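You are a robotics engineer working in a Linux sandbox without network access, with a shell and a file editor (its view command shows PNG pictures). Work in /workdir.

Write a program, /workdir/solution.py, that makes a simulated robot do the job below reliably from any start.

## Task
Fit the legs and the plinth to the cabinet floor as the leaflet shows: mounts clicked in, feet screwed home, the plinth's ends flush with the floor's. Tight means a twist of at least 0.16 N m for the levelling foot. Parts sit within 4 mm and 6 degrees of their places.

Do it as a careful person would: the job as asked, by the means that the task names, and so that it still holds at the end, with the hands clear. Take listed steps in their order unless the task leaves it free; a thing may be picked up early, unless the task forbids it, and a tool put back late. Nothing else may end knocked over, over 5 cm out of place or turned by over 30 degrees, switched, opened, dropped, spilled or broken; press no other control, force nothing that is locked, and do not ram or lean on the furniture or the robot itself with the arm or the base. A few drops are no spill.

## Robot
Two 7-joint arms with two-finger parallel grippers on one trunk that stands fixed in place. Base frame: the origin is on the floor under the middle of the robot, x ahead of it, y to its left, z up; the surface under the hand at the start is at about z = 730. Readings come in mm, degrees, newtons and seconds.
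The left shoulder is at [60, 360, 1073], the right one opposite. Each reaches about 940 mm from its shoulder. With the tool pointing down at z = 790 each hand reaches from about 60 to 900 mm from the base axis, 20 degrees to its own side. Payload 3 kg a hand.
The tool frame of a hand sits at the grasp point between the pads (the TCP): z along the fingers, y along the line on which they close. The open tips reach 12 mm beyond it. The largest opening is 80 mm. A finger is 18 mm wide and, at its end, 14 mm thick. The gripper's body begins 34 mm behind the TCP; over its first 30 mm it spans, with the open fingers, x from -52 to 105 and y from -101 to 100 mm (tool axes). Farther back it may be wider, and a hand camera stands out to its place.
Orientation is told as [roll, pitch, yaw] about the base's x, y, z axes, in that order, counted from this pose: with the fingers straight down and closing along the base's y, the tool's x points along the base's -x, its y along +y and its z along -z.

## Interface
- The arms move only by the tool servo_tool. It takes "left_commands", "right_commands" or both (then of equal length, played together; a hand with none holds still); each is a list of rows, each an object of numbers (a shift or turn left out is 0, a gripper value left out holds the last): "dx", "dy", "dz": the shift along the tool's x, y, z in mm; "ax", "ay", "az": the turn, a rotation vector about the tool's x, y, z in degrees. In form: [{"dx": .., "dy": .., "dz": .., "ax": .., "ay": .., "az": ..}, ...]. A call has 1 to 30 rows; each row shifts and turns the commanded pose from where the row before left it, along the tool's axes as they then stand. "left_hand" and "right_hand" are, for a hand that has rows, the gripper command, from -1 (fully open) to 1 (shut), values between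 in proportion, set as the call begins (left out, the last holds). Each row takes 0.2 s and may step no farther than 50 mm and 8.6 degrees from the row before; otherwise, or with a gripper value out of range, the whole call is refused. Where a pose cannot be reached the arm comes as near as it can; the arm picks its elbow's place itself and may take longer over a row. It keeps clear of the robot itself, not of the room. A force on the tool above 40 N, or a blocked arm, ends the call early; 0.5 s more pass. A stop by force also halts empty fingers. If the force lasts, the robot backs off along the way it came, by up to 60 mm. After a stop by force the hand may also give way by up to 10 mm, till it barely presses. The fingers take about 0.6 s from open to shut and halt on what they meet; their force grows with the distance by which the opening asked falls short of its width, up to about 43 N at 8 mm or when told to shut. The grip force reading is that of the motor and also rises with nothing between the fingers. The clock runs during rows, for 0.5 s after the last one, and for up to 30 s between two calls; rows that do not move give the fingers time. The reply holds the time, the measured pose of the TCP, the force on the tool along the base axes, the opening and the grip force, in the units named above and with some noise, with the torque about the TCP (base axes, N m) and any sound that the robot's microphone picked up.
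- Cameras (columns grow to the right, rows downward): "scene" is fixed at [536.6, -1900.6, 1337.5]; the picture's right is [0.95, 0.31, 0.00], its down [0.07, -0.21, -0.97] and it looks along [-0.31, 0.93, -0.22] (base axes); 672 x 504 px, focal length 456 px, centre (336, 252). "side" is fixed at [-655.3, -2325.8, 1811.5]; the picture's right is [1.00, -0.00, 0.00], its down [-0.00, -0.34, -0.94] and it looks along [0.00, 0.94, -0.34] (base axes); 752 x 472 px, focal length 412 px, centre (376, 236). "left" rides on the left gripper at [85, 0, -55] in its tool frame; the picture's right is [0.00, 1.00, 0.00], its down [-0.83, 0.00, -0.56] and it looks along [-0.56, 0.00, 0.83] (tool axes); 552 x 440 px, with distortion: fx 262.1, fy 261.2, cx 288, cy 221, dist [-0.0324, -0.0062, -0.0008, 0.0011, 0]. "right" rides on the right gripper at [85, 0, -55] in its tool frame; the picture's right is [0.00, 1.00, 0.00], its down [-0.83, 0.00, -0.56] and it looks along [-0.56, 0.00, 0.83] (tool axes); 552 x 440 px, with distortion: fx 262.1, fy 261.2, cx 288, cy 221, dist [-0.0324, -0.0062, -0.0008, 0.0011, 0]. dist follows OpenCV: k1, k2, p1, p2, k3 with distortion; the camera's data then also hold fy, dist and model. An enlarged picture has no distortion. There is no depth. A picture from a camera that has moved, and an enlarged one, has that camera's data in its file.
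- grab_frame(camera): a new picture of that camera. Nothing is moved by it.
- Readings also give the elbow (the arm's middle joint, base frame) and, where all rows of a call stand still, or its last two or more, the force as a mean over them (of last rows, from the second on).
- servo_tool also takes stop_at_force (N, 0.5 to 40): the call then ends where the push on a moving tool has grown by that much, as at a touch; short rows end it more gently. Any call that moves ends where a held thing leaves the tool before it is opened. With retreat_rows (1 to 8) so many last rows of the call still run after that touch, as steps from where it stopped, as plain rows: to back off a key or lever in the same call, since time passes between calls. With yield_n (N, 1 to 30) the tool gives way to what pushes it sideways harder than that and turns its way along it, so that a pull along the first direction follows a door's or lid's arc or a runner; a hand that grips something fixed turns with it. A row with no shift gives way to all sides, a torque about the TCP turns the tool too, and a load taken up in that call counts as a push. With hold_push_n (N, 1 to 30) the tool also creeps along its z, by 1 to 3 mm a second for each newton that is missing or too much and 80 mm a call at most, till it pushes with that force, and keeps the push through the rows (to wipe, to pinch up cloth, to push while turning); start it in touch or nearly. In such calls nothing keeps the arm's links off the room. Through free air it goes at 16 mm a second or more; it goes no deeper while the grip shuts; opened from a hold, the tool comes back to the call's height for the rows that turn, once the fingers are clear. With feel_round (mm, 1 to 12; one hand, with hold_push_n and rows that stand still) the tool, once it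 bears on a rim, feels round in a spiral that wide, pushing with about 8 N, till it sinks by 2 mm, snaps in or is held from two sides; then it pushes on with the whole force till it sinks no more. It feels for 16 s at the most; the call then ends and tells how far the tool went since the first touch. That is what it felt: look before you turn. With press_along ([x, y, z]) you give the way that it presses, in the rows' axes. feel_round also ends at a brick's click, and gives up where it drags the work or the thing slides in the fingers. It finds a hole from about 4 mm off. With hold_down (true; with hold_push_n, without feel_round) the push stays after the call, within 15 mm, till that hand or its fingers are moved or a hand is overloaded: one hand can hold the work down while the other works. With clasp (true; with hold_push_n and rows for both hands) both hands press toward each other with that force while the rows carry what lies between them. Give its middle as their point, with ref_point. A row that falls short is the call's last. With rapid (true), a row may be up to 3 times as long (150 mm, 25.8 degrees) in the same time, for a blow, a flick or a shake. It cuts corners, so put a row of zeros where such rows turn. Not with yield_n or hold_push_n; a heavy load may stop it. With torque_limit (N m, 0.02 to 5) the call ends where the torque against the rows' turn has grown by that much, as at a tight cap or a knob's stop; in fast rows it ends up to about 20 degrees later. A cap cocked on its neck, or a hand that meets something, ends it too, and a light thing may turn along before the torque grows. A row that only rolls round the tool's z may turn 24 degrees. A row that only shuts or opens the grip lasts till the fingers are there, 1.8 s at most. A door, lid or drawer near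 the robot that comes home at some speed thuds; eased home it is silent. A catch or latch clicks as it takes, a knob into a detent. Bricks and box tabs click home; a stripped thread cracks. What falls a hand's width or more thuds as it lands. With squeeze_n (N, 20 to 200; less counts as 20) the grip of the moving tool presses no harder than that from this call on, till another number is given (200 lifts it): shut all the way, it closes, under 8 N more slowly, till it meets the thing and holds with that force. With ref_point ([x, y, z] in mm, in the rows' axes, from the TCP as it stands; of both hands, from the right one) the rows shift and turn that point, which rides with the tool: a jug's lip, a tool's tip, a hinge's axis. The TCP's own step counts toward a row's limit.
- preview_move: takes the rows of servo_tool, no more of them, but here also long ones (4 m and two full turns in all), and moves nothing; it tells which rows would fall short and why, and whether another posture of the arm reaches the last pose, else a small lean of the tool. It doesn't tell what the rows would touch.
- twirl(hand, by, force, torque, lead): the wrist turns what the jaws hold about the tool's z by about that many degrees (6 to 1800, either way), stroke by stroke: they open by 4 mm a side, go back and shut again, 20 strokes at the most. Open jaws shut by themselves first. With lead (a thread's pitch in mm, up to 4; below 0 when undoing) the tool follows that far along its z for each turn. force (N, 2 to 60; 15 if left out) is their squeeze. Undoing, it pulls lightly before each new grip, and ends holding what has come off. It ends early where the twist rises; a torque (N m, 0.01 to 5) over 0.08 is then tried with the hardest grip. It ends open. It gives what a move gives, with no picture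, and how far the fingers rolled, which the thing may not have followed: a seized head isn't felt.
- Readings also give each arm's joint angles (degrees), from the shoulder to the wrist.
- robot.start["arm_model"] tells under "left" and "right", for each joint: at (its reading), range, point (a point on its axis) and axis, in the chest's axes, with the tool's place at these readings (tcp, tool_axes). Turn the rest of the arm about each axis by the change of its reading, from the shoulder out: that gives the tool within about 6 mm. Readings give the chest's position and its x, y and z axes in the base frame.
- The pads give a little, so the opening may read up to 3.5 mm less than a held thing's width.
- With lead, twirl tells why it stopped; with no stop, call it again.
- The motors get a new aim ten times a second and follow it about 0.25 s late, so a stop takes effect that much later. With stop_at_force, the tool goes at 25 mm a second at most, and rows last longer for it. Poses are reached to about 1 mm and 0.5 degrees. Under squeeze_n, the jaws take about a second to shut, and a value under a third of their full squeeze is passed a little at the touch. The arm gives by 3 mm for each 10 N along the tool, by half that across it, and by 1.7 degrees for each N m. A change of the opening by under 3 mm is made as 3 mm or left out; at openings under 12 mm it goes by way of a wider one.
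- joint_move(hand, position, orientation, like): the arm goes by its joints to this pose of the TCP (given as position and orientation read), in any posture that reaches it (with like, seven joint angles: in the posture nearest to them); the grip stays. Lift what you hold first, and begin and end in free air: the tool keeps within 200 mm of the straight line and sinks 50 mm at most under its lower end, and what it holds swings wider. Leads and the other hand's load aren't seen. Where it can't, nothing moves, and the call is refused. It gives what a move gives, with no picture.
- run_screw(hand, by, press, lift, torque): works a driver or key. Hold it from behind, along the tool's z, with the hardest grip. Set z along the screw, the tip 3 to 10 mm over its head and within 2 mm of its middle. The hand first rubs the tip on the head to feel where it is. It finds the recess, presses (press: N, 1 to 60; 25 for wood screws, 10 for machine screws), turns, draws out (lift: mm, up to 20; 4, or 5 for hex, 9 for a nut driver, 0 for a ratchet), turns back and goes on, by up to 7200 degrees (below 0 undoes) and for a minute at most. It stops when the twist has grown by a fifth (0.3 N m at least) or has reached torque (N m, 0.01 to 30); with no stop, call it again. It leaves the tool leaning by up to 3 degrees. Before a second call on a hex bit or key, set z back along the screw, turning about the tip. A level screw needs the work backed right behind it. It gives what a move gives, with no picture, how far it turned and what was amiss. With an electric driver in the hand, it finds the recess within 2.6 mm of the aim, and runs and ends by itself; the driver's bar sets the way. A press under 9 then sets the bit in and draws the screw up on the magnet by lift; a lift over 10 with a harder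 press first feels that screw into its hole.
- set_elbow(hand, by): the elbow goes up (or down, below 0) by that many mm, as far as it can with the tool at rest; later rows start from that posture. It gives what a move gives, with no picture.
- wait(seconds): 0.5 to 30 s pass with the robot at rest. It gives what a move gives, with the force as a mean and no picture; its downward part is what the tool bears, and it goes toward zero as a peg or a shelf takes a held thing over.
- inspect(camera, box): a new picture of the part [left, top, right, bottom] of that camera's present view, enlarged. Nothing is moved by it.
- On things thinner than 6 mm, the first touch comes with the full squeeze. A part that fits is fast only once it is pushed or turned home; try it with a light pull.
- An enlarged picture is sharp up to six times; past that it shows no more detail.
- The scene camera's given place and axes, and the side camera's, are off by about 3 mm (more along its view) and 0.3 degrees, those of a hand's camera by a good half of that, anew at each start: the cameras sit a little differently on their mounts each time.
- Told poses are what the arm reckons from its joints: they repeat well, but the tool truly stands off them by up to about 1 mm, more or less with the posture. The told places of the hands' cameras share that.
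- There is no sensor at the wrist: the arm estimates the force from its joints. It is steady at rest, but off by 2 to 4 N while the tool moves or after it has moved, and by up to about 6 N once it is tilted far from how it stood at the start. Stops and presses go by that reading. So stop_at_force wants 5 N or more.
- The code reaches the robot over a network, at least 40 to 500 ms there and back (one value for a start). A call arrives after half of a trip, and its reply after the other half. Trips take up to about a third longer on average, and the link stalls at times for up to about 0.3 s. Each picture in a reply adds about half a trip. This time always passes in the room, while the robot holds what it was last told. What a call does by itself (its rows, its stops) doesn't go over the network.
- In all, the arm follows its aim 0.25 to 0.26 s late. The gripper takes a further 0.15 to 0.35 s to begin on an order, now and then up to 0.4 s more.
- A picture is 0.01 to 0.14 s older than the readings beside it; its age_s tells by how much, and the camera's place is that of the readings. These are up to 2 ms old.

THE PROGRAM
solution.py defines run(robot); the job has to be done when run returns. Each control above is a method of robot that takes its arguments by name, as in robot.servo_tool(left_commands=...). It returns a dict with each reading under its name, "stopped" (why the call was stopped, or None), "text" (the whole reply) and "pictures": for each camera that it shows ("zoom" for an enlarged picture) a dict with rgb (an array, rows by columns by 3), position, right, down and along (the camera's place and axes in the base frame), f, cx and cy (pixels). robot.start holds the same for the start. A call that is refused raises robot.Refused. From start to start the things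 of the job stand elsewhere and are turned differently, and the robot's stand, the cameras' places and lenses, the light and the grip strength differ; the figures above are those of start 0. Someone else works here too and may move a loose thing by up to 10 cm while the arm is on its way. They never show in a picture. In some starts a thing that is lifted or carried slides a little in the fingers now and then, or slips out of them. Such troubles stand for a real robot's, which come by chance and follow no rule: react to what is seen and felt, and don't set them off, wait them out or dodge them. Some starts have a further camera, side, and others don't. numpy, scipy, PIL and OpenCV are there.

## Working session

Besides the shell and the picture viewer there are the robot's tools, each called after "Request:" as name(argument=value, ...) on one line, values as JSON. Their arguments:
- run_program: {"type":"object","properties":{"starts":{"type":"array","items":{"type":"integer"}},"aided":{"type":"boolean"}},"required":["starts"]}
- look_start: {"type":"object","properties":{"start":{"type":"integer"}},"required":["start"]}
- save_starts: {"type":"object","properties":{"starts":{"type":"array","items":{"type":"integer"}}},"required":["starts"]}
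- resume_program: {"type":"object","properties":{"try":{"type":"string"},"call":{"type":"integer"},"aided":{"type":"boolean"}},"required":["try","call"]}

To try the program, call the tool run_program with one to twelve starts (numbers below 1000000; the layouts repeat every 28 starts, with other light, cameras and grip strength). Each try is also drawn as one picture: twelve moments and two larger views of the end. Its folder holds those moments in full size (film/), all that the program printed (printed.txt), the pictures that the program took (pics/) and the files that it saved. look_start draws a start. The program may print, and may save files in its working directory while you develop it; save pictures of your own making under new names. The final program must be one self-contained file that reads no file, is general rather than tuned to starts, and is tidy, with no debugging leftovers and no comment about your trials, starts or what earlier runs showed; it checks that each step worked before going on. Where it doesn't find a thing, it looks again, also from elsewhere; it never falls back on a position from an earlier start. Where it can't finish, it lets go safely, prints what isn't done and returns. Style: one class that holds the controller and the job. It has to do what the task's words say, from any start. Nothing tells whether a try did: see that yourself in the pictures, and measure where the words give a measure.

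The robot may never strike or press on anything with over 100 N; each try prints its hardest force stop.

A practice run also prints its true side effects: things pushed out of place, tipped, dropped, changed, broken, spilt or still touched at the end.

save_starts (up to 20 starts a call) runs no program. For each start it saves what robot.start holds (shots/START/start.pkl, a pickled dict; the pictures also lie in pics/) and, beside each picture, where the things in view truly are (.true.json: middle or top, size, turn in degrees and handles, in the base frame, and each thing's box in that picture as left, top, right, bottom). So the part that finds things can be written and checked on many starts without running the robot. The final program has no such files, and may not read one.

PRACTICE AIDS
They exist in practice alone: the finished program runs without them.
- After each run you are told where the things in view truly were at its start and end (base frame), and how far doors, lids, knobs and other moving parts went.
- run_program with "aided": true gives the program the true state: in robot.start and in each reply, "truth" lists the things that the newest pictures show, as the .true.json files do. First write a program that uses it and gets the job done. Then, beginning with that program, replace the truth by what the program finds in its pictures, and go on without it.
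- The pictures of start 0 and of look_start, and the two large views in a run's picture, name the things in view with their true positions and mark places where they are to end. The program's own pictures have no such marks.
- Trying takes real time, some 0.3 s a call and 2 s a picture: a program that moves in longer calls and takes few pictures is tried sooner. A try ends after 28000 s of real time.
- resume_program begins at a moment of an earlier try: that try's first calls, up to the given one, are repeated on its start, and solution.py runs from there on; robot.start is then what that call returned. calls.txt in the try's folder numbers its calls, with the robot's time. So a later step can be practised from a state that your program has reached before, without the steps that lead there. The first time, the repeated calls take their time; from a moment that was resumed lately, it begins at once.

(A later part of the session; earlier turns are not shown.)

```bash
cd /workdir; wc -l dev/p*.py; cat dev/build.sh; cat dev/p1_geom.py dev/p2_models.py
```

```text
   306 dev/p1_geom.py
    97 dev/p2_models.py
   241 dev/p3_find.py
   170 dev/p4_plan.py
   964 dev/p5_ctrl.py
   112 dev/p6_plinth.py
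    49 dev/p7_work.py
     4 dev/p9_run.py
  1943 total
#!/bin/sh
# build.sh            : debug build      build.sh final : clean build      build.sh file.py : experiment instead of p9
cd /workdir
if [ "$1" = final ]; then cat dev/p[0-9]_*.py | grep -v '#DBG' > solution.py
elif [ -n "$1" ]; then cat dev/p[0-8]_*.py dev/x_dbg.py "$1" > solution.py
else cat dev/p[0-8]_*.py dev/x_dbg.py dev/p9_run.py > solution.py; fi
python3 -m py_compile solution.py && rm -rf __pycache__
"""Fits leg mounts, plinth clips, legs, levelling feet and the plinth to a cabinet floor.

Lengths are in mm and poses are 4x4 matrices in the robot's base frame.
"""
from functools import lru_cache
from itertools import islice, product
from types import SimpleNamespace as Record

import cv2
import numpy as np
from scipy import ndimage
from scipy.spatial.transform import Rotation

X, Y, Z = np.eye(3)


# ---------------------------------------------------------------- poses

def turn(axis, degrees):
    return cv2.Rodrigues(np.radians(degrees) * np.asarray(axis, float))[0]


def pose(rotation=np.eye(3), position=(0, 0, 0)):
    out = np.eye(4)
    out[:3, :3], out[:3, 3] = rotation, position
    return out


def inverse(frame):
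    return pose(frame[:3, :3].T, -frame[:3, :3].T @ frame[:3, 3])


def apply(frame, points):
    return np.asarray(points, float) @ frame[:3, :3].T + frame[:3, 3]


def shifted(frame, by):
    return pose(frame[:3, :3], frame[:3, 3] + by)


def turned(frame, rotation, about):
    """A pose turned, in the axes that it is given in, about one of its own points."""
    return pose(rotation @ frame[:3, :3], apply(frame, about) - rotation @ frame[:3, :3] @ about)


def unit(vector):
    return vector / np.maximum(np.linalg.norm(vector, axis=-1, keepdims=True), 1e-9)


def turn_between(first, second):
    """Rotation vector (degrees, base axes) from one pose's orientation to another's."""
    return Rotation.from_matrix(second[:3, :3] @ first[:3, :3].T).as_rotvec(degrees=True)


def distance(first, second):
    return float(np.linalg.norm(first[:3, 3] - second[:3, 3]))


def angle(first, second):
    return float(np.degrees(np.arccos(np.clip(((first[:3, :3] * second[:3, :3]).sum() - 1) / 2, -1, 1))))


def lean(frame):
    """Degrees between a pose's z axis and straight up."""
    return float(np.degrees(np.arccos(np.clip(frame[2, 2], -1, 1))))


def heading(vector):
    return float(np.degrees(np.arctan2(vector[1], vector[0])))


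def wrapped(degrees, period=360):
    return (degrees + period / 2) % period - period / 2


# ---------------------------------------------------------------- shapes

def circle(radius, x=0.0, y=0.0, sides=32):
    angles = np.arange(sides) * 2 * np.pi / sides
    return np.c_[x + radius * np.cos(angles), y + radius * np.sin(angles)]


def rectangle(x0, x1, y0, y1):
    return np.array([[x0, y0], [x1, y0], [x1, y1], [x0, y1]], float)


def square(side):
    return rectangle(-side / 2, side / 2, -side / 2, side / 2)


def rounded_square(side, radius):
    angles = np.radians(np.linspace(0, 90, 5))
    corner = side / 2 - radius + radius * np.c_[np.cos(angles), np.sin(angles)]
    return np.vstack([corner @ turn(Z, 90 * k)[:2, :2].T for k in range(4)])


def prism(outline, bottom, top, holes=(), soft=False):
    """An upright convex prism with holes in its top. Soft edges only count as outlines."""
    along = unit(np.roll(outline, -1, 0) - outline)
    walls = np.c_[along[:, 1], -along[:, 0], np.zeros(len(outline))]
    lower, upper = (np.c_[outline, np.full(len(outline), z)] for z in (bottom, top))
    edges = []
    for i in range(len(outline)):
        j = (i + 1) % len(outline)
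        edges.append((upper[i], upper[j], Z, walls[i], soft))
        edges.append((lower[i], lower[j], -Z, walls[i], True))
        edges.append((lower[j], upper[j], walls[i], walls[j], soft or len(outline) > 4))
    for hole in holes:
        rim = np.c_[hole, np.full(len(hole), top)]
        for a, b in zip(rim, np.roll(rim, -1, 0)):
            edges.append((a, b, Z, np.cross(Z, unit(b - a)), soft))
    offsets = np.r_[(walls * lower).sum(1), top, -bottom]
    return Record(corners=np.vstack([lower, upper]), normals=np.vstack([walls, Z, -Z]), offsets=offsets, edges=edges)


def rod(radius, x, bottom, top):
    """An upright cylinder of which only the sides count as edges."""
    solid = prism(circle(radius, x, sides=16), bottom, top)
    solid.edges = solid.edges[2::3]
    return solid


def shape(*solids, spacing=2.0, most=100):
    """Solids joined to one body, with points along its edges for matching and over its skin for clearance."""
    rows, skin = [], []
    for solid in solids:
        for a, b, face, other, outline_only in solid.edges:
            count = int(np.clip(np.linalg.norm(b - a) / spacing + 0.37, 1, most))
            for share in (np.arange(count) + 0.5) / count:
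                rows.append(np.r_[a + share * (b - a), unit(b - a), face, other, outline_only])
        skin.append(solid.corners)
    rows = np.array(rows)
    skin = np.vstack(skin + [rows[:, :3]])
    skin = skin[np.unique(np.round(skin / 4), axis=0, return_index=True)[1]]
    corners = np.vstack([solid.corners for solid in solids])
    return Record(solids=solids, points=rows[:, :3], tangents=rows[:, 3:6], faces=rows[:, 6:9], others=rows[:, 9:12],
                  outline_only=rows[:, 12] > 0, skin=skin, corners=corners,
                  middle=(corners.min(0) + corners.max(0)) / 2)


def hidden(solids, points, eye, grow=-0.1):
    """Which points lie behind or inside the solids, seen from the eye."""
    out = np.zeros(len(points), bool)
    for solid in solids:
        outside = points @ solid.normals.T - (solid.offsets + grow)
        rate = (eye - points) @ solid.normals.T
        crossing = -outside / np.where(np.abs(rate) < 1e-9, 1e-9, rate)
        enters = np.where(rate < -1e-9, crossing, 0).max(1).clip(0)
        leaves = np.where(rate < -1e-9, 1, crossing).min(1).clip(None, 1)
        out |= enters < leaves
    return out


# ---------------------------------------------------------------- pictures

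def make_view(picture):
    """A picture without distortion, its camera's pose (x right, y down, z along) and what stands in front of it."""
    axes = Rotation.from_matrix(np.c_[picture["right"], picture["down"], picture["along"]]).as_matrix()
    lens = np.array([[picture["f"], 0, picture["cx"] - 0.5], [0, picture.get("fy", picture["f"]), picture["cy"] - 0.5], Z])
    rgb = np.asarray(picture["rgb"])
    size = rgb.shape[1::-1]
    if np.any(picture.get("dist", 0)):
        maps = cv2.initUndistortRectifyMap(lens, np.array(picture["dist"], float), None, lens, size, cv2.CV_32FC1)
        rgb = cv2.remap(rgb, *maps, cv2.INTER_CUBIC, borderMode=cv2.BORDER_REPLICATE)
    return Record(rgb=rgb, pose=pose(axes, picture["position"]), lens=lens, size=np.array(size), blurred={}, blockers=[])


def project(view, points):
    local = apply(inverse(view.pose), np.atleast_2d(points))
    return (local[:, :2] / np.maximum(local[:, 2:], 1.0)).clip(-3, 3) * np.diag(view.lens)[:2] + view.lens[:2, 2]


def in_picture(view, pixels, border=2):
    return ((pixels >= border) & (pixels <= view.size - 1 - border)).all(1)


def blocked(view, points):
    out = np.zeros(len(points), bool)
    for body, at in view.blockers:
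        back = inverse(at)
        out |= hidden(body.solids, apply(back, points), apply(back, view.pose[:3, 3]), grow=0.6)
    return out


def log_image(view, step=1):
    if step not in view.blurred:
        view.blurred[step] = np.log(cv2.GaussianBlur(view.rgb.astype(np.float32), (0, 0), 0.8 * step) + 14)
    return view.blurred[step]


def sample(image, pixels):
    return cv2.remap(image, pixels.astype(np.float32), None, cv2.INTER_LINEAR, borderMode=cv2.BORDER_REPLICATE)


def edge_marks(image, faint):
    """An image's edges as the cosine and sine of twice their direction, so that crossing edges cancel."""
    gx, gy = cv2.Sobel(image, -1, 0, 1), cv2.Sobel(image, -1, 1, 0)
    xx, yy, xy = (cv2.GaussianBlur(cv2.transform(item, np.ones((1, 3))), (0, 0), 0.7) for item in (gx * gx, gy * gy, gx * gy))
    return np.stack([yy - xx, -2 * xy]) / (cv2.dilate(xx + yy, np.ones((3, 3))) + faint)


def visible_edges(view, body, at):
    """The indices of the body's edge points that the picture should show."""
    eye = apply(inverse(at), view.pose[:3, 3])
    facing, other = (((eye - body.points) * normals).sum(1) > 0 for normals in (body.faces, body.others))
    index = np.flatnonzero(np.where(body.outline_only, facing ^ other, facing | other))
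    index = index[in_picture(view, project(view, apply(at, body.points[index])), 3)]
    index = index[~hidden(body.solids, body.points[index], eye)]
    return index[~blocked(view, apply(at, body.points[index]))]


def slides(view, body, starts, spread):
    """The starts, shifted to where the picture matches their edges, best first. Spread: covariance of the shift."""
    shown = body.points[visible_edges(view, body, starts[0])]
    if len(shown) < 3:
        return starts
    centre = apply(starts[0], shown.mean(0))
    rates = (project(view, centre + np.eye(3)) - project(view, centre)).T
    step = int(np.clip(0.7 * np.linalg.norm(rates, 2) + 0.5, 1, 4))
    lateral = rates @ spread @ rates.T / step ** 2
    reach = int(min(3.5 * np.sqrt(lateral.diagonal().max()) + 1, 45))
    offsets = np.mgrid[-reach:reach + 1, -reach:reach + 1][::-1].transpose(1, 2, 0)
    likely = np.exp(-0.01 * (offsets @ np.linalg.inv(lateral) * offsets).sum(2))
    marks = np.pad(edge_marks(log_image(view, step)[::step, ::step].copy(), 0.04), ((0, 0), (reach,) * 2, (reach,) * 2))
    windows = np.lib.stride_tricks.sliding_window_view(marks, likely.shape, (1, 2))
    ray, found = unit(centre - view.pose[:3, 3]), [(0, starts[0])]
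    deeper = 1.5 * ray / np.sqrt(ray @ np.linalg.solve(spread, ray))
    for start in (shifted(start, k * deeper) for start in starts for k in ((0, 1, -1) if deeper @ ray > 3 else (0,))):
        index = visible_edges(view, body, start)[::2]
        points = apply(start, body.points[index])
        pixels = project(view, points)
        along = project(view, points + 0.1 * body.tangents[index] @ start[:3, :3].T) - pixels
        doubled = 2 * np.arctan2(along[:, 0], along[:, 1])
        columns, rows = np.int32(pixels / step).T
        merit = np.einsum("ij,ijkl->kl", np.float32([np.cos(doubled), np.sin(doubled)]), windows[:, rows, columns])
        merit = merit * likely / (len(index) + 20)
        peaks = (merit == ndimage.maximum_filter(merit, 5)) & (merit > 0.75 * merit.max())
        found += [(value, shifted(start, spread @ rates.T @ np.linalg.solve(lateral, offset) / step))
                  for value, offset in zip(merit[peaks], offsets[peaks])]
    return [start for _, start in sorted(found, key=lambda each: -each[0])]


def match_edges(view, body, at, reach):
    """For the body's visible edge points: how far (mm, across the edge) the picture shows an edge, and how clearly."""
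    index = visible_edges(view, body, at)
    if len(index) < 3:
        return None
    points, tangents = apply(at, body.points[index]), body.tangents[index] @ at[:3, :3].T
    across = unit(np.cross(points - view.pose[:3, 3], tangents))
    pixels = project(view, points)
    along = unit(project(view, points + 0.1 * tangents) - pixels)
    normal = along[:, ::-1] * [1, -1]
    scale = ((project(view, points + 0.1 * across) - pixels) * normal).sum(1) / 0.1
    normal, scale = normal * np.sign(scale)[:, None], np.abs(scale).clip(1e-3)
    span = max(reach * np.median(scale), 2.0)
    step = 1 if span < 12 else 2 if span < 26 else 4
    offsets = np.arange(-int(span / step) - 3, int(span / step) + 4) * step
    lines = pixels[:, None] + offsets[None, :, None] * normal[:, None]
    profile = sum(sample(log_image(view, step), lines + k * step * along[:, None]) for k in (-1.5, 0, 1.5)) / 3
    slope = np.linalg.norm(profile[:, 2:] - profile[:, :-2], axis=2) / np.sqrt(3)
    before, here, after = slope[:, :-2], slope[:, 1:-1], slope[:, 2:]
    merit = (here >= before) * (here >= after) * here / (here + 0.12) * np.exp(-(offsets[2:-2] / span) ** 2)
    rows, best = np.arange(len(index)), merit.argmax(1)
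    before, here, after = before[rows, best], here[rows, best], after[rows, best]
    peak = offsets[2:-2][best] + step * (0.5 * (after - before) / np.maximum(2 * here - before - after, 1e-6)).clip(-1, 1)
    return Record(index=index, points=points, across=across, miss=peak / scale, grain=1 / np.median(scale),
                  clarity=here ** 2 / (here ** 2 + 0.045 ** 2) * (merit[rows, best] > 0))


def edge_terms(found, about, reach):
    """Rows, residuals and robust weights of the least squares problem for a small turn about a point and a shift."""
    rows = np.c_[np.cross(found.points - about, found.across) * np.pi / 180, found.across]
    spread = max(reach / 3, 0.6 * found.grain)
    weight = found.clarity / (1 + (found.miss / spread) ** 2) ** 2 / max(spread, 0.3) ** 2
    return rows, found.miss, weight


def fit_pose(views, body, start, slack, reaches=(4, 3, 2, 2, 1.2, 0.8, 0.6), axes=np.eye(3)):
    """Moves a body till its edges lie on the pictures'. Slack: expected error of the start about and along the axes."""
    at, about = start, apply(start, body.middle)
    both = np.kron(np.eye(2), axes)
    prior = both @ np.diag(1 / np.square(slack)) @ both.T
    for reach in reaches:
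        centre = apply(at, body.middle)
        matrix, vector = prior.copy(), -prior @ np.r_[turn_between(start, at), centre - about]
        for view in views:
            found = match_edges(view, body, at, reach)
            if found:
                rows, miss, weight = edge_terms(found, centre, reach)
                matrix += (rows.T * weight) @ rows
                vector += (rows.T * weight) @ miss
        step = np.linalg.solve(matrix, vector)
        rotation = Rotation.from_rotvec(step[:3], degrees=True).as_matrix() @ at[:3, :3]
        at = pose(rotation, centre + step[3:] - rotation @ body.middle)
    return at


def edge_score(views, body, at, within=0.6):
    """The share of the body's visible edges that the pictures confirm."""
    marks = []
    for view in views:
        found = match_edges(view, body, at, 1.5 * within)
        if found:
            marks.append(found.clarity * np.exp(-(found.miss / max(within, found.grain)) ** 2))
    marks = np.concatenate(marks or [[]])
    return float(marks.sum() / max(len(marks), 25))


# ---------------------------------------------------------------- the things and the hand

TABLE = 730.0
FLOOR_TOP = TABLE + 26
SEATS = [(55, -112), (55, 112), (-40, -112), (-40, 112)]
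FRONT = (2, 3)
NEEDED = {"mount": 4, "clip": 2, "leg": 4, "foot": 4}
PLATE, LEG_LENGTH, CHANNEL = 3.0, 77.5, 37.2

SOCKET = prism(rounded_square(51.9, 5.7), 0.1, 2.9, soft=True), prism(square(30.15), 3, 24, [square(22.7)])
SHAPES = {
    "mount": shape(*SOCKET, *(prism(circle(3.9, x, sides=12), -10.6, 0, soft=True) for x in (-16, 16))),
    "seated mount": shape(*SOCKET),
    "clip": shape(prism(square(37.4), 0, 18, [square(31)]), prism(rectangle(18, 30, -6, 6), 0, 17.95, soft=True),
                  prism(rectangle(29.2, 31.6, -15.85, 15.85), 0, 33.6, soft=True),
                  prism(rectangle(42.9, 45.4, -15.85, 15.85), 0, 17.6, soft=True),
                  prism(rectangle(31, 43.5, -15.8, 15.8), 0, 3.1, soft=True)),
    "leg": shape(prism(rounded_square(22.1, 1.0), 0, 20.8, soft=True),
                 prism(circle(14.55), 20.8, LEG_LENGTH, [circle(10.28)]), spacing=1.4),
    "foot": shape(prism(circle(22.9, sides=48), 0, 15.7), prism(circle(8.8, sides=16), -13, 0, soft=True)),
    "floor": shape(prism(rectangle(-90, 90, -150, 150), -8, 0,
                         [circle(4.25, x, y + dy, 24) for x, y in SEATS for dy in (-16, 16)], soft=True), spacing=4),
    "plinth": shape(prism(rectangle(-5, 5, -150, 150), 0, 85), spacing=4),
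    "stand": shape(prism(rectangle(-5, 5, -150, 150), 0, 85),
                   *(prism(rectangle(x, x + 12.5, -100.5, 100.5), -6, 14.5) for x in (-18, 5.5)), spacing=1.3, most=40),
    "mount board": shape(prism(rectangle(-80, 80, -85, 85), 0, 18), spacing=5),
    "leg board": shape(prism(rectangle(-130, 130, -75, 75), 0, 20), spacing=5),
    "leaflet": shape(prism(rectangle(0, 340, -210, 210), -1, 0, soft=True), spacing=6),
}
JIG = shape(prism(rectangle(-104, 104, -164, 164), -26, -5), spacing=50)
PEGS = shape(rod(3.9, -16, -9.5, -3), rod(3.9, 16, -9.5, -3), spacing=0.4)
RAILS = shape(prism(rectangle(-20, 20, -102, 102), -6, 16), spacing=50)

# The share of a thing's edges that a close picture has to confirm for it to count as seen, and as seen for sure.
SEEN = {"mount": 0.5, "clip": 0.55, "leg": 0.5, "foot": 0.4, "floor": 0.6, "plinth": 0.5}
SURE = {"mount": 0.7, "clip": 0.75, "leg": 0.65, "foot": 0.6, "floor": 0.8, "plinth": 0.7}

# How each thing may lie: its turn from upright, the yaw after which it looks the same, the steps to try and a weight.
RESTS = {
    "mount": [(turn(X, 0), 90, 10, 1), (turn(X, 27), 360, 15, 0.95), (turn(X, 118), 360, 15, 0.85),
              (turn(Y, 118), 360, 15, 0.85), (turn(X, 180), 90, 15, 0.85)],
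    "clip": [(turn(X, 0), 360, 10, 1), (turn(X, 90), 360, 15, 0.85), (turn(X, -90), 360, 15, 0.85),
             (turn(Y, 90), 360, 15, 0.85), (turn(Y, -90), 360, 15, 0.85), (turn(Y, 131), 360, 15, 0.85),
             (turn(Y, -162), 360, 15, 0.85)],
    "leg": [(turn(X, 0), 90, 90, 1), (turn(X, 90), 360, 10, 0.95), (turn(X, 180), 90, 30, 0.85)],
    "foot": [(turn(X, 0), 360, 360, 1), (turn(X, 39), 360, 20, 0.95), (turn(X, 90), 360, 15, 0.85),
             (turn(X, 180), 360, 360, 0.85)],
    "floor": [(turn(X, 0), 360, 2, 1)],
    "stand": [(turn(X, 0), 180, 1, 1)],
    "mount board": [(turn(X, 0), 180, 2, 1)],
    "leg board": [(turn(X, 0), 180, 2, 1)],
    "leaflet": [(turn(Z, -25) @ turn(Y, -57), 50, 1, 1)],
}

DOWN = np.diag([-1.0, 1.0, -1.0])
CAMERA = pose(np.c_[Y, [-0.8269, 0, -0.5624], [-0.5624, 0, 0.8269]], [85, 0, -55])
HANDS = ("left", "right")
ROW_KEYS = ("dx", "dy", "dz", "ax", "ay", "az")
SIDE = {"left": 1, "right": -1}
OTHER = {"left": "right", "right": "left"}


def finger_boxes(gap):
    """The fingers in the tool's frame, as rows of x0, x1, y0, y1, z0, z1."""
    half = gap / 2
    boxes = np.array([[-9, 9, half, half + 14, -6, 12], [-10, 10, half + 7, half + 21, -16, -6],
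                      [-11, 11, half + 11, half + 27, -34, -16]])
    return np.vstack([boxes, boxes[:, [0, 1, 3, 2, 4, 5]] * [1, 1, -1, -1, 1, 1]])


PALM_BOXES = np.array([[-19, 19, -103, 103, -70, -34], [-28, 28, -103, 103, -150, -70], [-54, -19, -18, 18, -84, -45],
                       [72, 110, -15, 15, -85, -47], [19, 80, -8, 8, -100, -70]], float)


def box_body(boxes):
    return Record(solids=[prism(rectangle(*box[:4]), *box[4:]) for box in boxes])


def tool_pose(position, yaw=0.0, tilt=(0, 0, 0)):
    """The tool pointing down, turned by yaw and then leant by a level rotation vector."""
    return pose(turn(tilt, 1) @ turn(Z, yaw) @ DOWN, position)


def yaw_and_tilt(tool):
    x, y, z = tool[:3, 2]
    tilt = unit(np.array([y, -x, 0])) * np.degrees(np.arctan2(np.hypot(x, y), -z))
    return heading(turn(tilt, -1) @ -tool[:3, 0]), tilt


def viewpoint(target, away, slope, bearing, facing_back=False):
    """The tool pose whose camera looks at a point from that far, down that slope and along that bearing."""
    pitch = 55.8 - slope if not facing_back else 124.2 - slope
    tool = tool_pose((0, 0, 0), bearing + 180 * facing_back, -pitch * turn(Z, bearing) @ Y)
    camera = tool @ CAMERA
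    return shifted(tool, target - away * camera[:3, 2] - camera[:3, 3])
```

```bash
cd /workdir; cat dev/p3_find.py dev/p4_plan.py
```

```text
# ---------------------------------------------------------------- finding things

CELL, LAYER = 2.0, 4.0
GRID_X, GRID_Y = np.arange(-60, 1360, CELL), np.arange(-1040, 1040, CELL)


def cells(points):
    """Row and column of the grid under each point."""
    index = np.round((np.atleast_2d(points)[:, :2] - [GRID_X[0], GRID_Y[0]]) / CELL).astype(int)
    return tuple(index.clip(0, [len(GRID_X) - 1, len(GRID_Y) - 1]).T)


def zone(centre, x0, x1, y0, y1):
    """The cells of the grid, short of its borders, within a rectangle that is counted from a centre."""
    x, y = GRID_X[:, None] - centre[0], GRID_Y - centre[1]
    return (x > x0) & (x < x1) & (y > y0) & (y < y1) & (np.abs(GRID_X[:, None] - 650) < 470) & (np.abs(GRID_Y) < 780)


def footprint(corners, grow=0):
    """The cells of the grid under a convex body."""
    out = np.zeros((len(GRID_X), len(GRID_Y)), np.uint8)
    outline = cv2.convexHull(np.int32(np.c_[cells(corners)[::-1]]))
    cv2.fillConvexPoly(out, outline, 1)
    cv2.polylines(out, [outline], True, 1, 1 + grow)
    return out > 0


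def placed(things):
    return [(SHAPES[thing.kind], thing.pose) for thing in things]


def corners(thing):
    return apply(thing.pose, SHAPES[thing.kind].corners)


def middle(thing):
    return apply(thing.pose, SHAPES[thing.kind].middle)


def apart(first, second):
    """The level distance between two points."""
    return float(np.hypot(first[0] - second[0], first[1] - second[1]))


def resting(kind, rotation, spot, level):
    """The pose of a thing that lies turned like this with its middle over a spot."""
    body = SHAPES[kind]
    return pose(rotation, np.r_[spot[:2] - (rotation @ body.middle)[:2], level - (body.corners @ rotation[2]).min()])


def uprighted(kind, at):
    """A pose that leans only by the error of its fit, set straight."""
    if lean(at) > 5:
        return at
    rotation, centre = turn(Z, heading(at[:3, 0])), SHAPES[kind].middle
    return pose(rotation, apply(at, centre) - rotation @ centre)


def silhouette(view, bodies, grow=0):
    """The pixels that these bodies cover."""
    covered = np.zeros(view.size[::-1], np.uint8)
    for body, at in bodies:
        for solid in body.solids:
            outline = cv2.convexHull(np.int32(8 * project(view, apply(at, solid.corners))))
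            cv2.fillConvexPoly(covered, outline, 1, shift=3)
    return cv2.dilate(covered, np.ones((2 * grow + 1,) * 2)) if grow else covered


def clear_pixels(view, bodies):
    """How much each pixel counts: nothing where the hand or these bodies are, little where it looks aslant."""
    clear = cv2.erode(1 - silhouette(view, view.blockers + bodies), np.ones((7, 7)), borderValue=0)
    pixels = np.dstack([*np.meshgrid(*map(np.arange, view.size)), np.ones(clear.shape)])
    steepness = -unit(pixels @ np.linalg.inv(view.lens).T) @ view.pose[2, :3]
    return np.float32(clear * np.clip((steepness - 0.55) / 0.3, 0, 1))


def laid_flat(view, image, box, height):
    """An image drawn onto a level plane, over a box (two slices) of the grid."""
    xs, ys = GRID_X[box[0]], GRID_Y[box[1]]
    plane = np.c_[CELL * Y, CELL * X, [xs[0], ys[0], height] - view.pose[:3, 3]]
    return cv2.warpPerspective(image, view.lens @ view.pose[:3, :3].T @ plane, (len(ys), len(xs)),
                               flags=cv2.INTER_LINEAR | cv2.WARP_INVERSE_MAP)


def edge_layers(views, covers):
    """A function that gives, for each level plane above the table, the edges on which the views agree there."""
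    images = [(view, np.log(view.rgb.astype(np.float32) + 14), clear_pixels(view, covers)) for view in views]

    @lru_cache(maxsize=None)
    def layer(index):
        total = np.zeros((3, len(GRID_X), len(GRID_Y)), np.float32)
        for view, image, clear in images:
            (top, bottom), (left, right) = cells(view.pose[:3, 3] + [[-640], [640]])
            box = np.s_[top:bottom + 1, left:right + 1]
            flat, weight = (laid_flat(view, item, box, TABLE + index * LAYER) for item in (image, clear))
            total[(slice(None), *box)] += *edge_marks(flat, 0.15) * weight, weight
        return total[:2] / (total[2] + 0.2)

    return layer


def match_from_above(layer, kind, at, box):
    """How well a thing's edges, as seen from above, are there when it is shifted to each cell of a box."""
    body, up = SHAPES[kind], at[2, :3]
    facing, other = (normals @ up > 0.03 for normals in (body.faces, body.others))
    index = np.flatnonzero(np.where(body.outline_only, facing ^ other, facing | other)
                           & (np.abs(body.tangents @ up) < 0.86) & (apply(at, body.points)[:, 2] < TABLE + 120))
    index = index[~hidden(body.solids, body.points[index], 1e5 * up)][::2]
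    points, tangents = apply(at, body.points[index]), body.tangents[index] @ at[:3, :3].T
    doubled = 2 * np.arctan2(tangents[:, 1], tangents[:, 0])
    marks = np.c_[np.cos(doubled), np.sin(doubled)]
    marks -= marks.mean(0) * (1 if kind in NEEDED else 0.5)
    marks = np.float32(marks / np.sqrt(len(marks) * np.square(marks).sum()))
    rows, columns = box
    total = np.zeros((rows.stop - rows.start, columns.stop - columns.start), np.float32)
    for (i, j, k), mark in zip(np.round((points - TABLE * Z) / [CELL, CELL, LAYER]).astype(int), marks):
        window = layer(k)[:, rows.start + i:rows.stop + i, columns.start + j:columns.stop + j]
        total += mark[0] * window[0] + mark[1] * window[1]
    return total


def candidates(layer, kind, area, level, count, rests=None):
    """The best few places and poses for a kind of thing that rests on a level within an area of the grid."""
    box = ndimage.find_objects(area.astype(int))[0]
    best, chosen, poses = np.zeros(area[box].shape, np.float32), np.zeros(area[box].shape, int), []
    for rotation, period, step, weight in RESTS[kind][:rests]:
        for yaw in np.arange(0, period, step):
            poses.append(resting(kind, turn(Z, yaw) @ rotation, np.zeros(2), level))
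            score = weight * match_from_above(layer, kind, poses[-1], box) * area[box]
            chosen[score > best] = len(poses) - 1
            best = np.maximum(best, score)
    peaks = np.argwhere((best == ndimage.maximum_filter(best, 25)) & (best > 0.1))
    things = [Record(kind=kind, score=best[i, j], pegs_known=False, moves=0,
                     pose=shifted(poses[chosen[i, j]], [GRID_X[box[0]][i], GRID_Y[box[1]][j], 0])) for i, j in peaks]
    return sorted(things, key=lambda thing: -thing.score)[:count]


def find_fixture(layer, views, kind, area, level):
    """The one thing of a large kind within an area, or None."""
    things = candidates(layer, kind, area, level, 4)
    slack, reaches = [0.01, 0.01, 1, 2, 2, 0.3], (4, 3, 3)
    if kind == "stand":
        things = [Record(kind=kind, score=thing.score, pose=thing.pose @ pose(position=(across, along, 0)))
                  for thing in things[:2] for across in range(-20, 21, 4) for along in (-8, 0, 8)]
    if kind == "leaflet":
        slack, reaches = [1, 6, 3, 15, 25, 2], (24, 16, 12, 8, 6, 4, 3)
    for thing in things:
        thing.pose = fit_pose(views, SHAPES[kind], thing.pose, slack, reaches)
        thing.score *= edge_score(views, SHAPES[kind], thing.pose)
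    return max((thing for thing in things if thing.score > 0.08), key=lambda thing: thing.score, default=None)


def find_parts(views, wanted, grounds, covers, doubts):
    """So many loose parts of each kind. Grounds: area, level and how many ways to lie. Doubts: false finds so far."""
    layer, things = edge_layers(views, covers), []
    found = [thing for kind in wanted if wanted[kind] for area, level, rests in grounds
             for thing in candidates(layer, kind, area, level, 12, rests)]
    for thing in found:
        thing.score *= 0.8 ** sum(kind == thing.kind and apart(spot, middle(thing)) < 15 for kind, spot in doubts)
    for thing in sorted(found, key=lambda thing: -thing.score):
        if len(things) < sum(wanted.values()) + 8 and all(apart(middle(thing), middle(other)) > 34 for other in things):
            things.append(thing)
    for thing in things:
        at = fit_pose(views, SHAPES[thing.kind], thing.pose, [1, 1, 8, 3, 3, 1], (5, 4, 3, 3))
        thing.pose = uprighted(thing.kind, at)
        thing.score *= np.sqrt(edge_score(views, SHAPES[thing.kind], at))
    things.sort(key=lambda thing: -thing.score)
    return [thing for kind, count in wanted.items()
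            for thing in [thing for thing in things if thing.kind == kind and thing.score > 0.11][:count]]


def emptied(view, things):
    """A view with these parts painted out."""
    rgb = cv2.inpaint(view.rgb, silhouette(view, placed(things), 6), 3, cv2.INPAINT_TELEA)
    return Record(rgb=rgb, pose=view.pose, lens=view.lens, blurred={})


def novelty(view, empty):
    """For each pixel, from -1 to 1, how surely it shows something that a view from the same place didn't."""
    marks = np.c_[square(200) + view.pose[:2, 3], np.full(4, FLOOR_TOP)]
    warp = cv2.getPerspectiveTransform(*(np.float32(project(each, marks)) for each in (empty, view)))
    change = log_image(view) - cv2.warpPerspective(log_image(empty), warp, view.size, borderMode=cv2.BORDER_REPLICATE)
    change -= np.median(change, (0, 1))
    darker = -change.mean(2)
    tint = np.linalg.norm(change + darker[..., None], axis=2)
    sure = cv2.morphologyEx(np.maximum(tint / 0.11, darker / 0.45), cv2.MORPH_OPEN, np.ones((3, 3)))
    return np.clip(3 * sure - 3, -1, 1)


def new_spots(views, area):
    """The few points above an area of the grid that most of the views show as new."""
    box, heights = ndimage.find_objects(area.astype(int))[0], TABLE + np.arange(12, 110, 8)
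    layers = [sum(laid_flat(view, view.news, box, z) for view in views)
              / (sum(laid_flat(view, np.abs(view.news), box, z) for view in views) + 0.7) * area[box] for z in heights]
    sure = ndimage.uniform_filter(np.array(layers), (2, 9, 9))
    peaks = np.argwhere((sure == ndimage.maximum_filter(sure, (2 * len(heights), 25, 25))) & (sure > 0.15))
    peaks = sorted(peaks, key=lambda peak: -sure[tuple(peak)])[:4]
    return [np.array([GRID_X[box[0]][i], GRID_Y[box[1]][j], heights[k]]) for k, i, j in peaks]


def any_turns(kind):
    """Turns of a part that are spread evenly over all the ways that it may lie."""
    count, (_, period, step, _) = 160, RESTS[kind][0]
    leans = np.degrees(np.arccos(np.linspace(1, -1, count)))
    return [turn(Z, 137.5 * index) @ turn(Y, leans[index]) @ turn(Z, spin)
            for index in range(count) for spin in np.arange(0, period, max(step, 18))]


def stray(views, kind, spot):
    """A part near a spot, turned any way, whose silhouettes best cover what is new in the views."""
    body, places = SHAPES[kind], spot + np.mgrid[-28:29:2.8, -28:29:2.8, -24:25:4].reshape(3, -1).T
    patches, guesses = [], []
    for view in views:
        corner = np.round(project(view, spot)[0]) - 64
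        news = cv2.warpAffine(view.news, np.c_[np.eye(2), -corner], (128, 128))
        lens = view.lens - np.c_[np.zeros((3, 2)), [*(corner + 28), 0]]
        columns, rows = np.int32(np.round(project(view, places) - project(view, spot)) + 28).clip(0, 56).T
        patches.append((Record(pose=view.pose, lens=lens, size=(72, 72)), news, rows * 57 + columns))
    patches = sorted(patches, key=lambda patch: -np.abs(patch[1][40:88, 40:88]).sum())[:4]
    for rotation in any_turns(kind):
        at, cover = pose(rotation, spot - rotation @ body.middle), 0
        for patch, news, index in patches:
            mask = np.float32(silhouette(patch, [(body, at)]))
            cover = cover + cv2.matchTemplate(news, mask, cv2.TM_CCORR).ravel()[index]
        cover = np.where(places[:, 2] - spot[2] + apply(at, body.corners)[:, 2].min() > TABLE - 7, cover, -np.inf)
        guesses.append((cover.max(), shifted(at, places[cover.argmax()] - spot)))
    guesses.sort(key=lambda guess: -guess[0])
    return Record(kind=kind, score=guesses[0][0], pose=guesses[0][1], guesses=[at for _, at in guesses[:120]],
                  pegs_known=False, moves=0)


def best_fit(views, kind, starts, slack, axes=np.eye(3), enough=0.85, tries=8):
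    """The best pose, and its score, that the fits give from where these starts match the last of the pictures."""
    body, best = SHAPES[kind], (starts[0], 0.0)
    for start in slides(views[-1], body, starts, axes * np.square(slack[3:]) @ axes.T)[:tries]:
        at = fit_pose(views, body, start, slack, (3, 2, 2, 1.2, 1.2, 0.8, 0.6), axes)
        best = max(best, (at, edge_score(views, body, at)), key=lambda fit: fit[1])
        if best[1] > enough:
            break
    return best

# ---------------------------------------------------------------- room for the hand

MARGINS = {14: 0.0, 8: 0.5, 4: 1.5, 2: 4.0}

# Where a part may be gripped firmly enough to fit it: a point, the closing line (None: any across its axis), the
# width and a cost.
FIRM_GRIPS = {
    "mount": [((0, 0, 14.5), axis, 30, 0) for axis in (X, Y)],
    "clip": [((0, 0, 9), Y, 37.4, 0)],
    "leg": [((0, 0, 66), None, 29, 0), ((0, 0, 48), None, 29, 0.7), ((0, 0, 32), None, 29, 1.5)],
    "foot": [((0, 0, 8), None, 46, 0)],
    "plinth": [((0, y, 69), X, 10, abs(y) / 20) for y in range(-120, 121, 20)],
}
# Where else it may be gripped only to move it.
ROUGH_GRIPS = {
    "mount": [(off * np.cross(Z, axis) + 1.5 * Z, axis, 52, 4 + abs(off) / 10) for axis in (X, Y) for off in (0, -16, 16)]
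             + [((0, 0, -6), X, 40, 7)] + [((x, 0, -6), Y, 7.8, 7) for x in (-16, 16)],
    "clip": [((13.4, 0, 9), X, 64, 5), ((30.4, 0, 27), Y, 31.7, 5), ((44, 0, 9), Y, 31.7, 5)]
            + [((x, y, 9), Z, 18, 5) for x, y in ((-17, 0), (0, -17), (0, 17))],
    "leg": [((0, 0, 10), axis, 22, 4) for axis in (X, Y)],
    "foot": [((0, 0, -9), None, 17.6, 5)] + [((*point, 8), Z, 15.7, 5) for point in circle(19, sides=8)],
}
SKEW = 14

# The leans at which a part may be let go on the table; from most of them it tips over into a more upright rest.
LEANS = {"mount": (0, 27, 45, 60, 105, 118), "clip": (0, 25, 45, 90), "leg": (0, 90), "foot": (0, 39, 55, 90, 100)}


def box_points(boxes, spacing):
    clouds = []
    for box in boxes:
        steps = [np.linspace(low, high, int((high - low) / spacing) + 2) for low, high in box.reshape(3, 2)]
        grid = np.stack(np.meshgrid(*steps), -1).reshape(-1, 3)
        clouds.append(grid[((grid == box[::2]) | (grid == box[1::2])).any(1)])
    return np.vstack(clouds)


@lru_cache(maxsize=None)
def finger_points(gap):
    return box_points(finger_boxes(gap), 4)


PALM = np.vstack([box_points(PALM_BOXES, 8)] + [np.c_[circle(46), np.full(32, z)] for z in range(-200, -105, 10)])
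HULL = np.vstack([box_points(PALM_BOXES, 300), PALM[-320::4]])
BOWL = np.array([turn(Z, yaw) @ turn(Y, dip) @ X for dip in range(0, 91, 10) for yaw in range(0, 360, 10 + dip // 3)])


def headroom(tools):
    """How far above the table the hand, short of its fingers, is in one pose or in each of several."""
    return (tools[..., 2, :3] @ HULL.T).min(-1) + tools[..., 2, 3] - TABLE


def wrist_centre(tool, shoulder):
    """Where the forearm ends: beside the tool's axis, on the side of the shoulder."""
    hub = tool[:3, 3] - 207 * tool[:3, 2]
    return hub + 88 * unit(shoulder - hub - (shoulder - hub) @ tool[:3, 2] * tool[:3, 2])


def arm_points(tool, shoulder):
    """Points on the hand behind the fingers, on the wrist and under the end of the forearm."""
    wrist = wrist_centre(tool, shoulder)
    inward = unit(unit(shoulder - wrist) + 0.15 * Z)
    across = unit(np.cross(tool[:3, 2], inward))
    centres = wrist + np.array([-45 * across, 0 * across, 45 * across, 60 * inward, 120 * inward])
    return np.vstack([apply(tool, PALM), (centres[:, None] + 56 * BOWL).reshape(-1, 3)])


def height_maps(centre, bodies):
    """The height of all that stands on the table, and the same grown sideways by each margin.

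    Beyond the workplace round the centre, the room counts as taken.
    """
    heights = np.where(np.abs(GRID_Y - centre[1]) > 600, TABLE + 240, TABLE) + 700 * (GRID_X[:, None] > centre[0] + 400)
    heights = heights.astype(np.float32)
    for body, at in bodies:
        for solid in body.solids:
            points = apply(at, solid.corners)
            rows, columns = cells(points)
            box = np.s_[rows.min():rows.max() + 1, columns.min():columns.max() + 1]
            top = np.full(heights[box].shape, points[:, 2].max())
            for normal, offset in zip(solid.normals @ at[:3, :3].T, solid.offsets):
                if normal[2] > 0.2:
                    rest = offset + normal @ at[:3, 3] - normal[0] * GRID_X[box[0], None] - normal[1] * GRID_Y[box[1]]
                    top = np.minimum(top, rest / normal[2])
            heights[box] = np.maximum(heights[box], top * footprint(points)[box])
    discs = {margin: cv2.getStructuringElement(cv2.MORPH_ELLIPSE, (margin + 1, margin + 1)) for margin in MARGINS}
    return {0: heights, **{margin: cv2.dilate(heights, disc) for margin, disc in discs.items()}}


def crowding(room, points):
    """The cost of the margin that these points keep from everything; endless if they keep none."""
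    under = cells(points)
    return next((cost for margin, cost in MARGINS.items() if (points[:, 2] > room[margin][under] + 1).all()), np.inf)


def closing_lines(thing, axis, skewed):
    """The directions, either way round, in which the fingers may close on a part: square to it or skewed."""
    rotation = thing.pose[:3, :3]
    if axis is not None:
        lines = [rotation @ axis, -rotation @ axis]
    else:
        level = unit(np.cross(rotation[:, 2], Z)) if 1 < lean(thing.pose) < 179 else rotation[:, 0]
        lines = [turn(rotation[:, 2], degrees) @ level for degrees in range(0, 360, 15)]
    if skewed:
        others = [other for other in rotation.T[2 * (axis is None):] if abs(other @ lines[0]) < 0.5]
        lines = [unit(line + np.tan(np.radians(skew)) * other) for line in lines for other in others for skew in (-SKEW, SKEW)]
    return [line for line in lines if abs(line[2]) < 0.55]


def grasps(thing, most_slant):
    """The ways to grip a part: firm ones that far off its axis at most, or with None any.

    Back is the way out; spots are the places on the pads (tool x and z) where the grip may lie.
    """
    up, grips = thing.pose[:3, 2], [(*grip, True) for grip in FIRM_GRIPS[thing.kind]]
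    spots = [(0, z) for z in (0, 3, 6, 8.5, 11.5)]
    if most_slant is None:
        grips += [(*grip, False) for grip in ROUGH_GRIPS[thing.kind]]
        spots += [(7, 5), (-7, 5), (7, 10.5), (-7, 10.5)] + [(0, 15), (0, 18), (0, 20)] * (thing.kind == "leg")
    for (point, axis, width, cost, firm), skewed in product(grips, (False, True)[:1 + (most_slant is None)]):
        for closing in closing_lines(thing, axis, skewed):
            back = unit(Z - closing[2] * closing)
            coaxial = np.degrees(np.arctan2(np.cross(back, up) @ closing, back @ up))
            for pitch in wrapped(coaxial, 7.5) + np.arange(-60, 61, 7.5):
                along = turn(closing, pitch) @ -back
                slant = np.degrees(np.arccos(np.clip(-along @ up, -1, 1)))
                tool = pose(np.c_[np.cross(closing, along), closing, along], apply(thing.pose, point))
                if slant <= (most_slant or 180) and headroom(tool) > -12:
                    yield Record(tool=tool, back=back, width=width + 5 * skewed, firm=firm and not skewed, spots=spots,
                                 cost=cost + 5 * skewed + 0.03 * slant + 4 * abs(closing[2]))


def grips_cleanly(thing, tool, grasp):
    """Whether the hand comes down round a part, and closes, without touching it anywhere but at the grip."""
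    points = np.vstack([finger_points(grasp.width + 2), finger_points(min(grasp.width + 14, 80)), PALM[PALM[:, 2] > -60]])
    local = inverse(thing.pose)
    points = apply(local @ tool, points[np.linalg.norm(points, axis=1) < 90])
    return not hidden(SHAPES[thing.kind].solids, points, 1e5 * local[:3, :3] @ grasp.back, grow=0.8).any()


def straightenings(thing):
    """The turns in which a part may be let go on the table: ever less upright ones, and at last the present one."""
    rotation, now = thing.pose[:3, :3], lean(thing.pose)
    axes = [unit(np.cross(rotation[:, 2], Z))] if 5 < now < 172 else [rotation[:, 0], rotation[:, 1]]
    return [[turn(axis, now - then) @ rotation for axis in axes] for then in LEANS[thing.kind] if then < now - 20] + [[rotation]]


def free_run(room, thing, way):
    """How far a part can slide along a level way before it meets something."""
    skin = apply(thing.pose, SHAPES[thing.kind].skin)
    buried = [np.sum(room[0][cells(skin + far * way)] > skin[:, 2] + 5) for far in range(0, 81, 5)]
    return 5 * next((index for index, count in enumerate(buried[1:]) if count > buried[0] + 3), 16)


def shoves(thing, way, length):
    """The ways to move a part with shut fingers, as a cost, a start and a run: push it from behind or stroke its top."""
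    skin, centre = apply(thing.pose, SHAPES[thing.kind].skin), middle(thing)
    low, top = np.sort(skin[:, 2])[[0, -1]]
    behind = centre + (((skin - centre) @ way).min() - 19) * way
    crest = skin[skin[:, 2] > top - 3]
    crest = crest.mean(0) + max(((crest - crest.mean(0)) @ way).max() - 9, 0) * way
    tilts = [0 * X] + [turn(Z, bearing) @ X * tilt for tilt in (30, 45) for bearing in range(0, 360, 30)]
    for yaw, tilt in product(range(0, 360, 30), tilts):
        tool = tool_pose((0, 0, 0), yaw, tilt)
        tips = apply(tool, finger_points(0))
        for height in (low + 6, centre[2], top - 10):
            yield (height - low) / 10, shifted(tool, np.r_[behind[:2], height + 12]), (length + 5) * way
        yield 8, shifted(tool, crest + 3 * Z - tips[tips[:, 2] < tips[:, 2].min() + 1].mean(0)), 28 * way - 15 * Z
```

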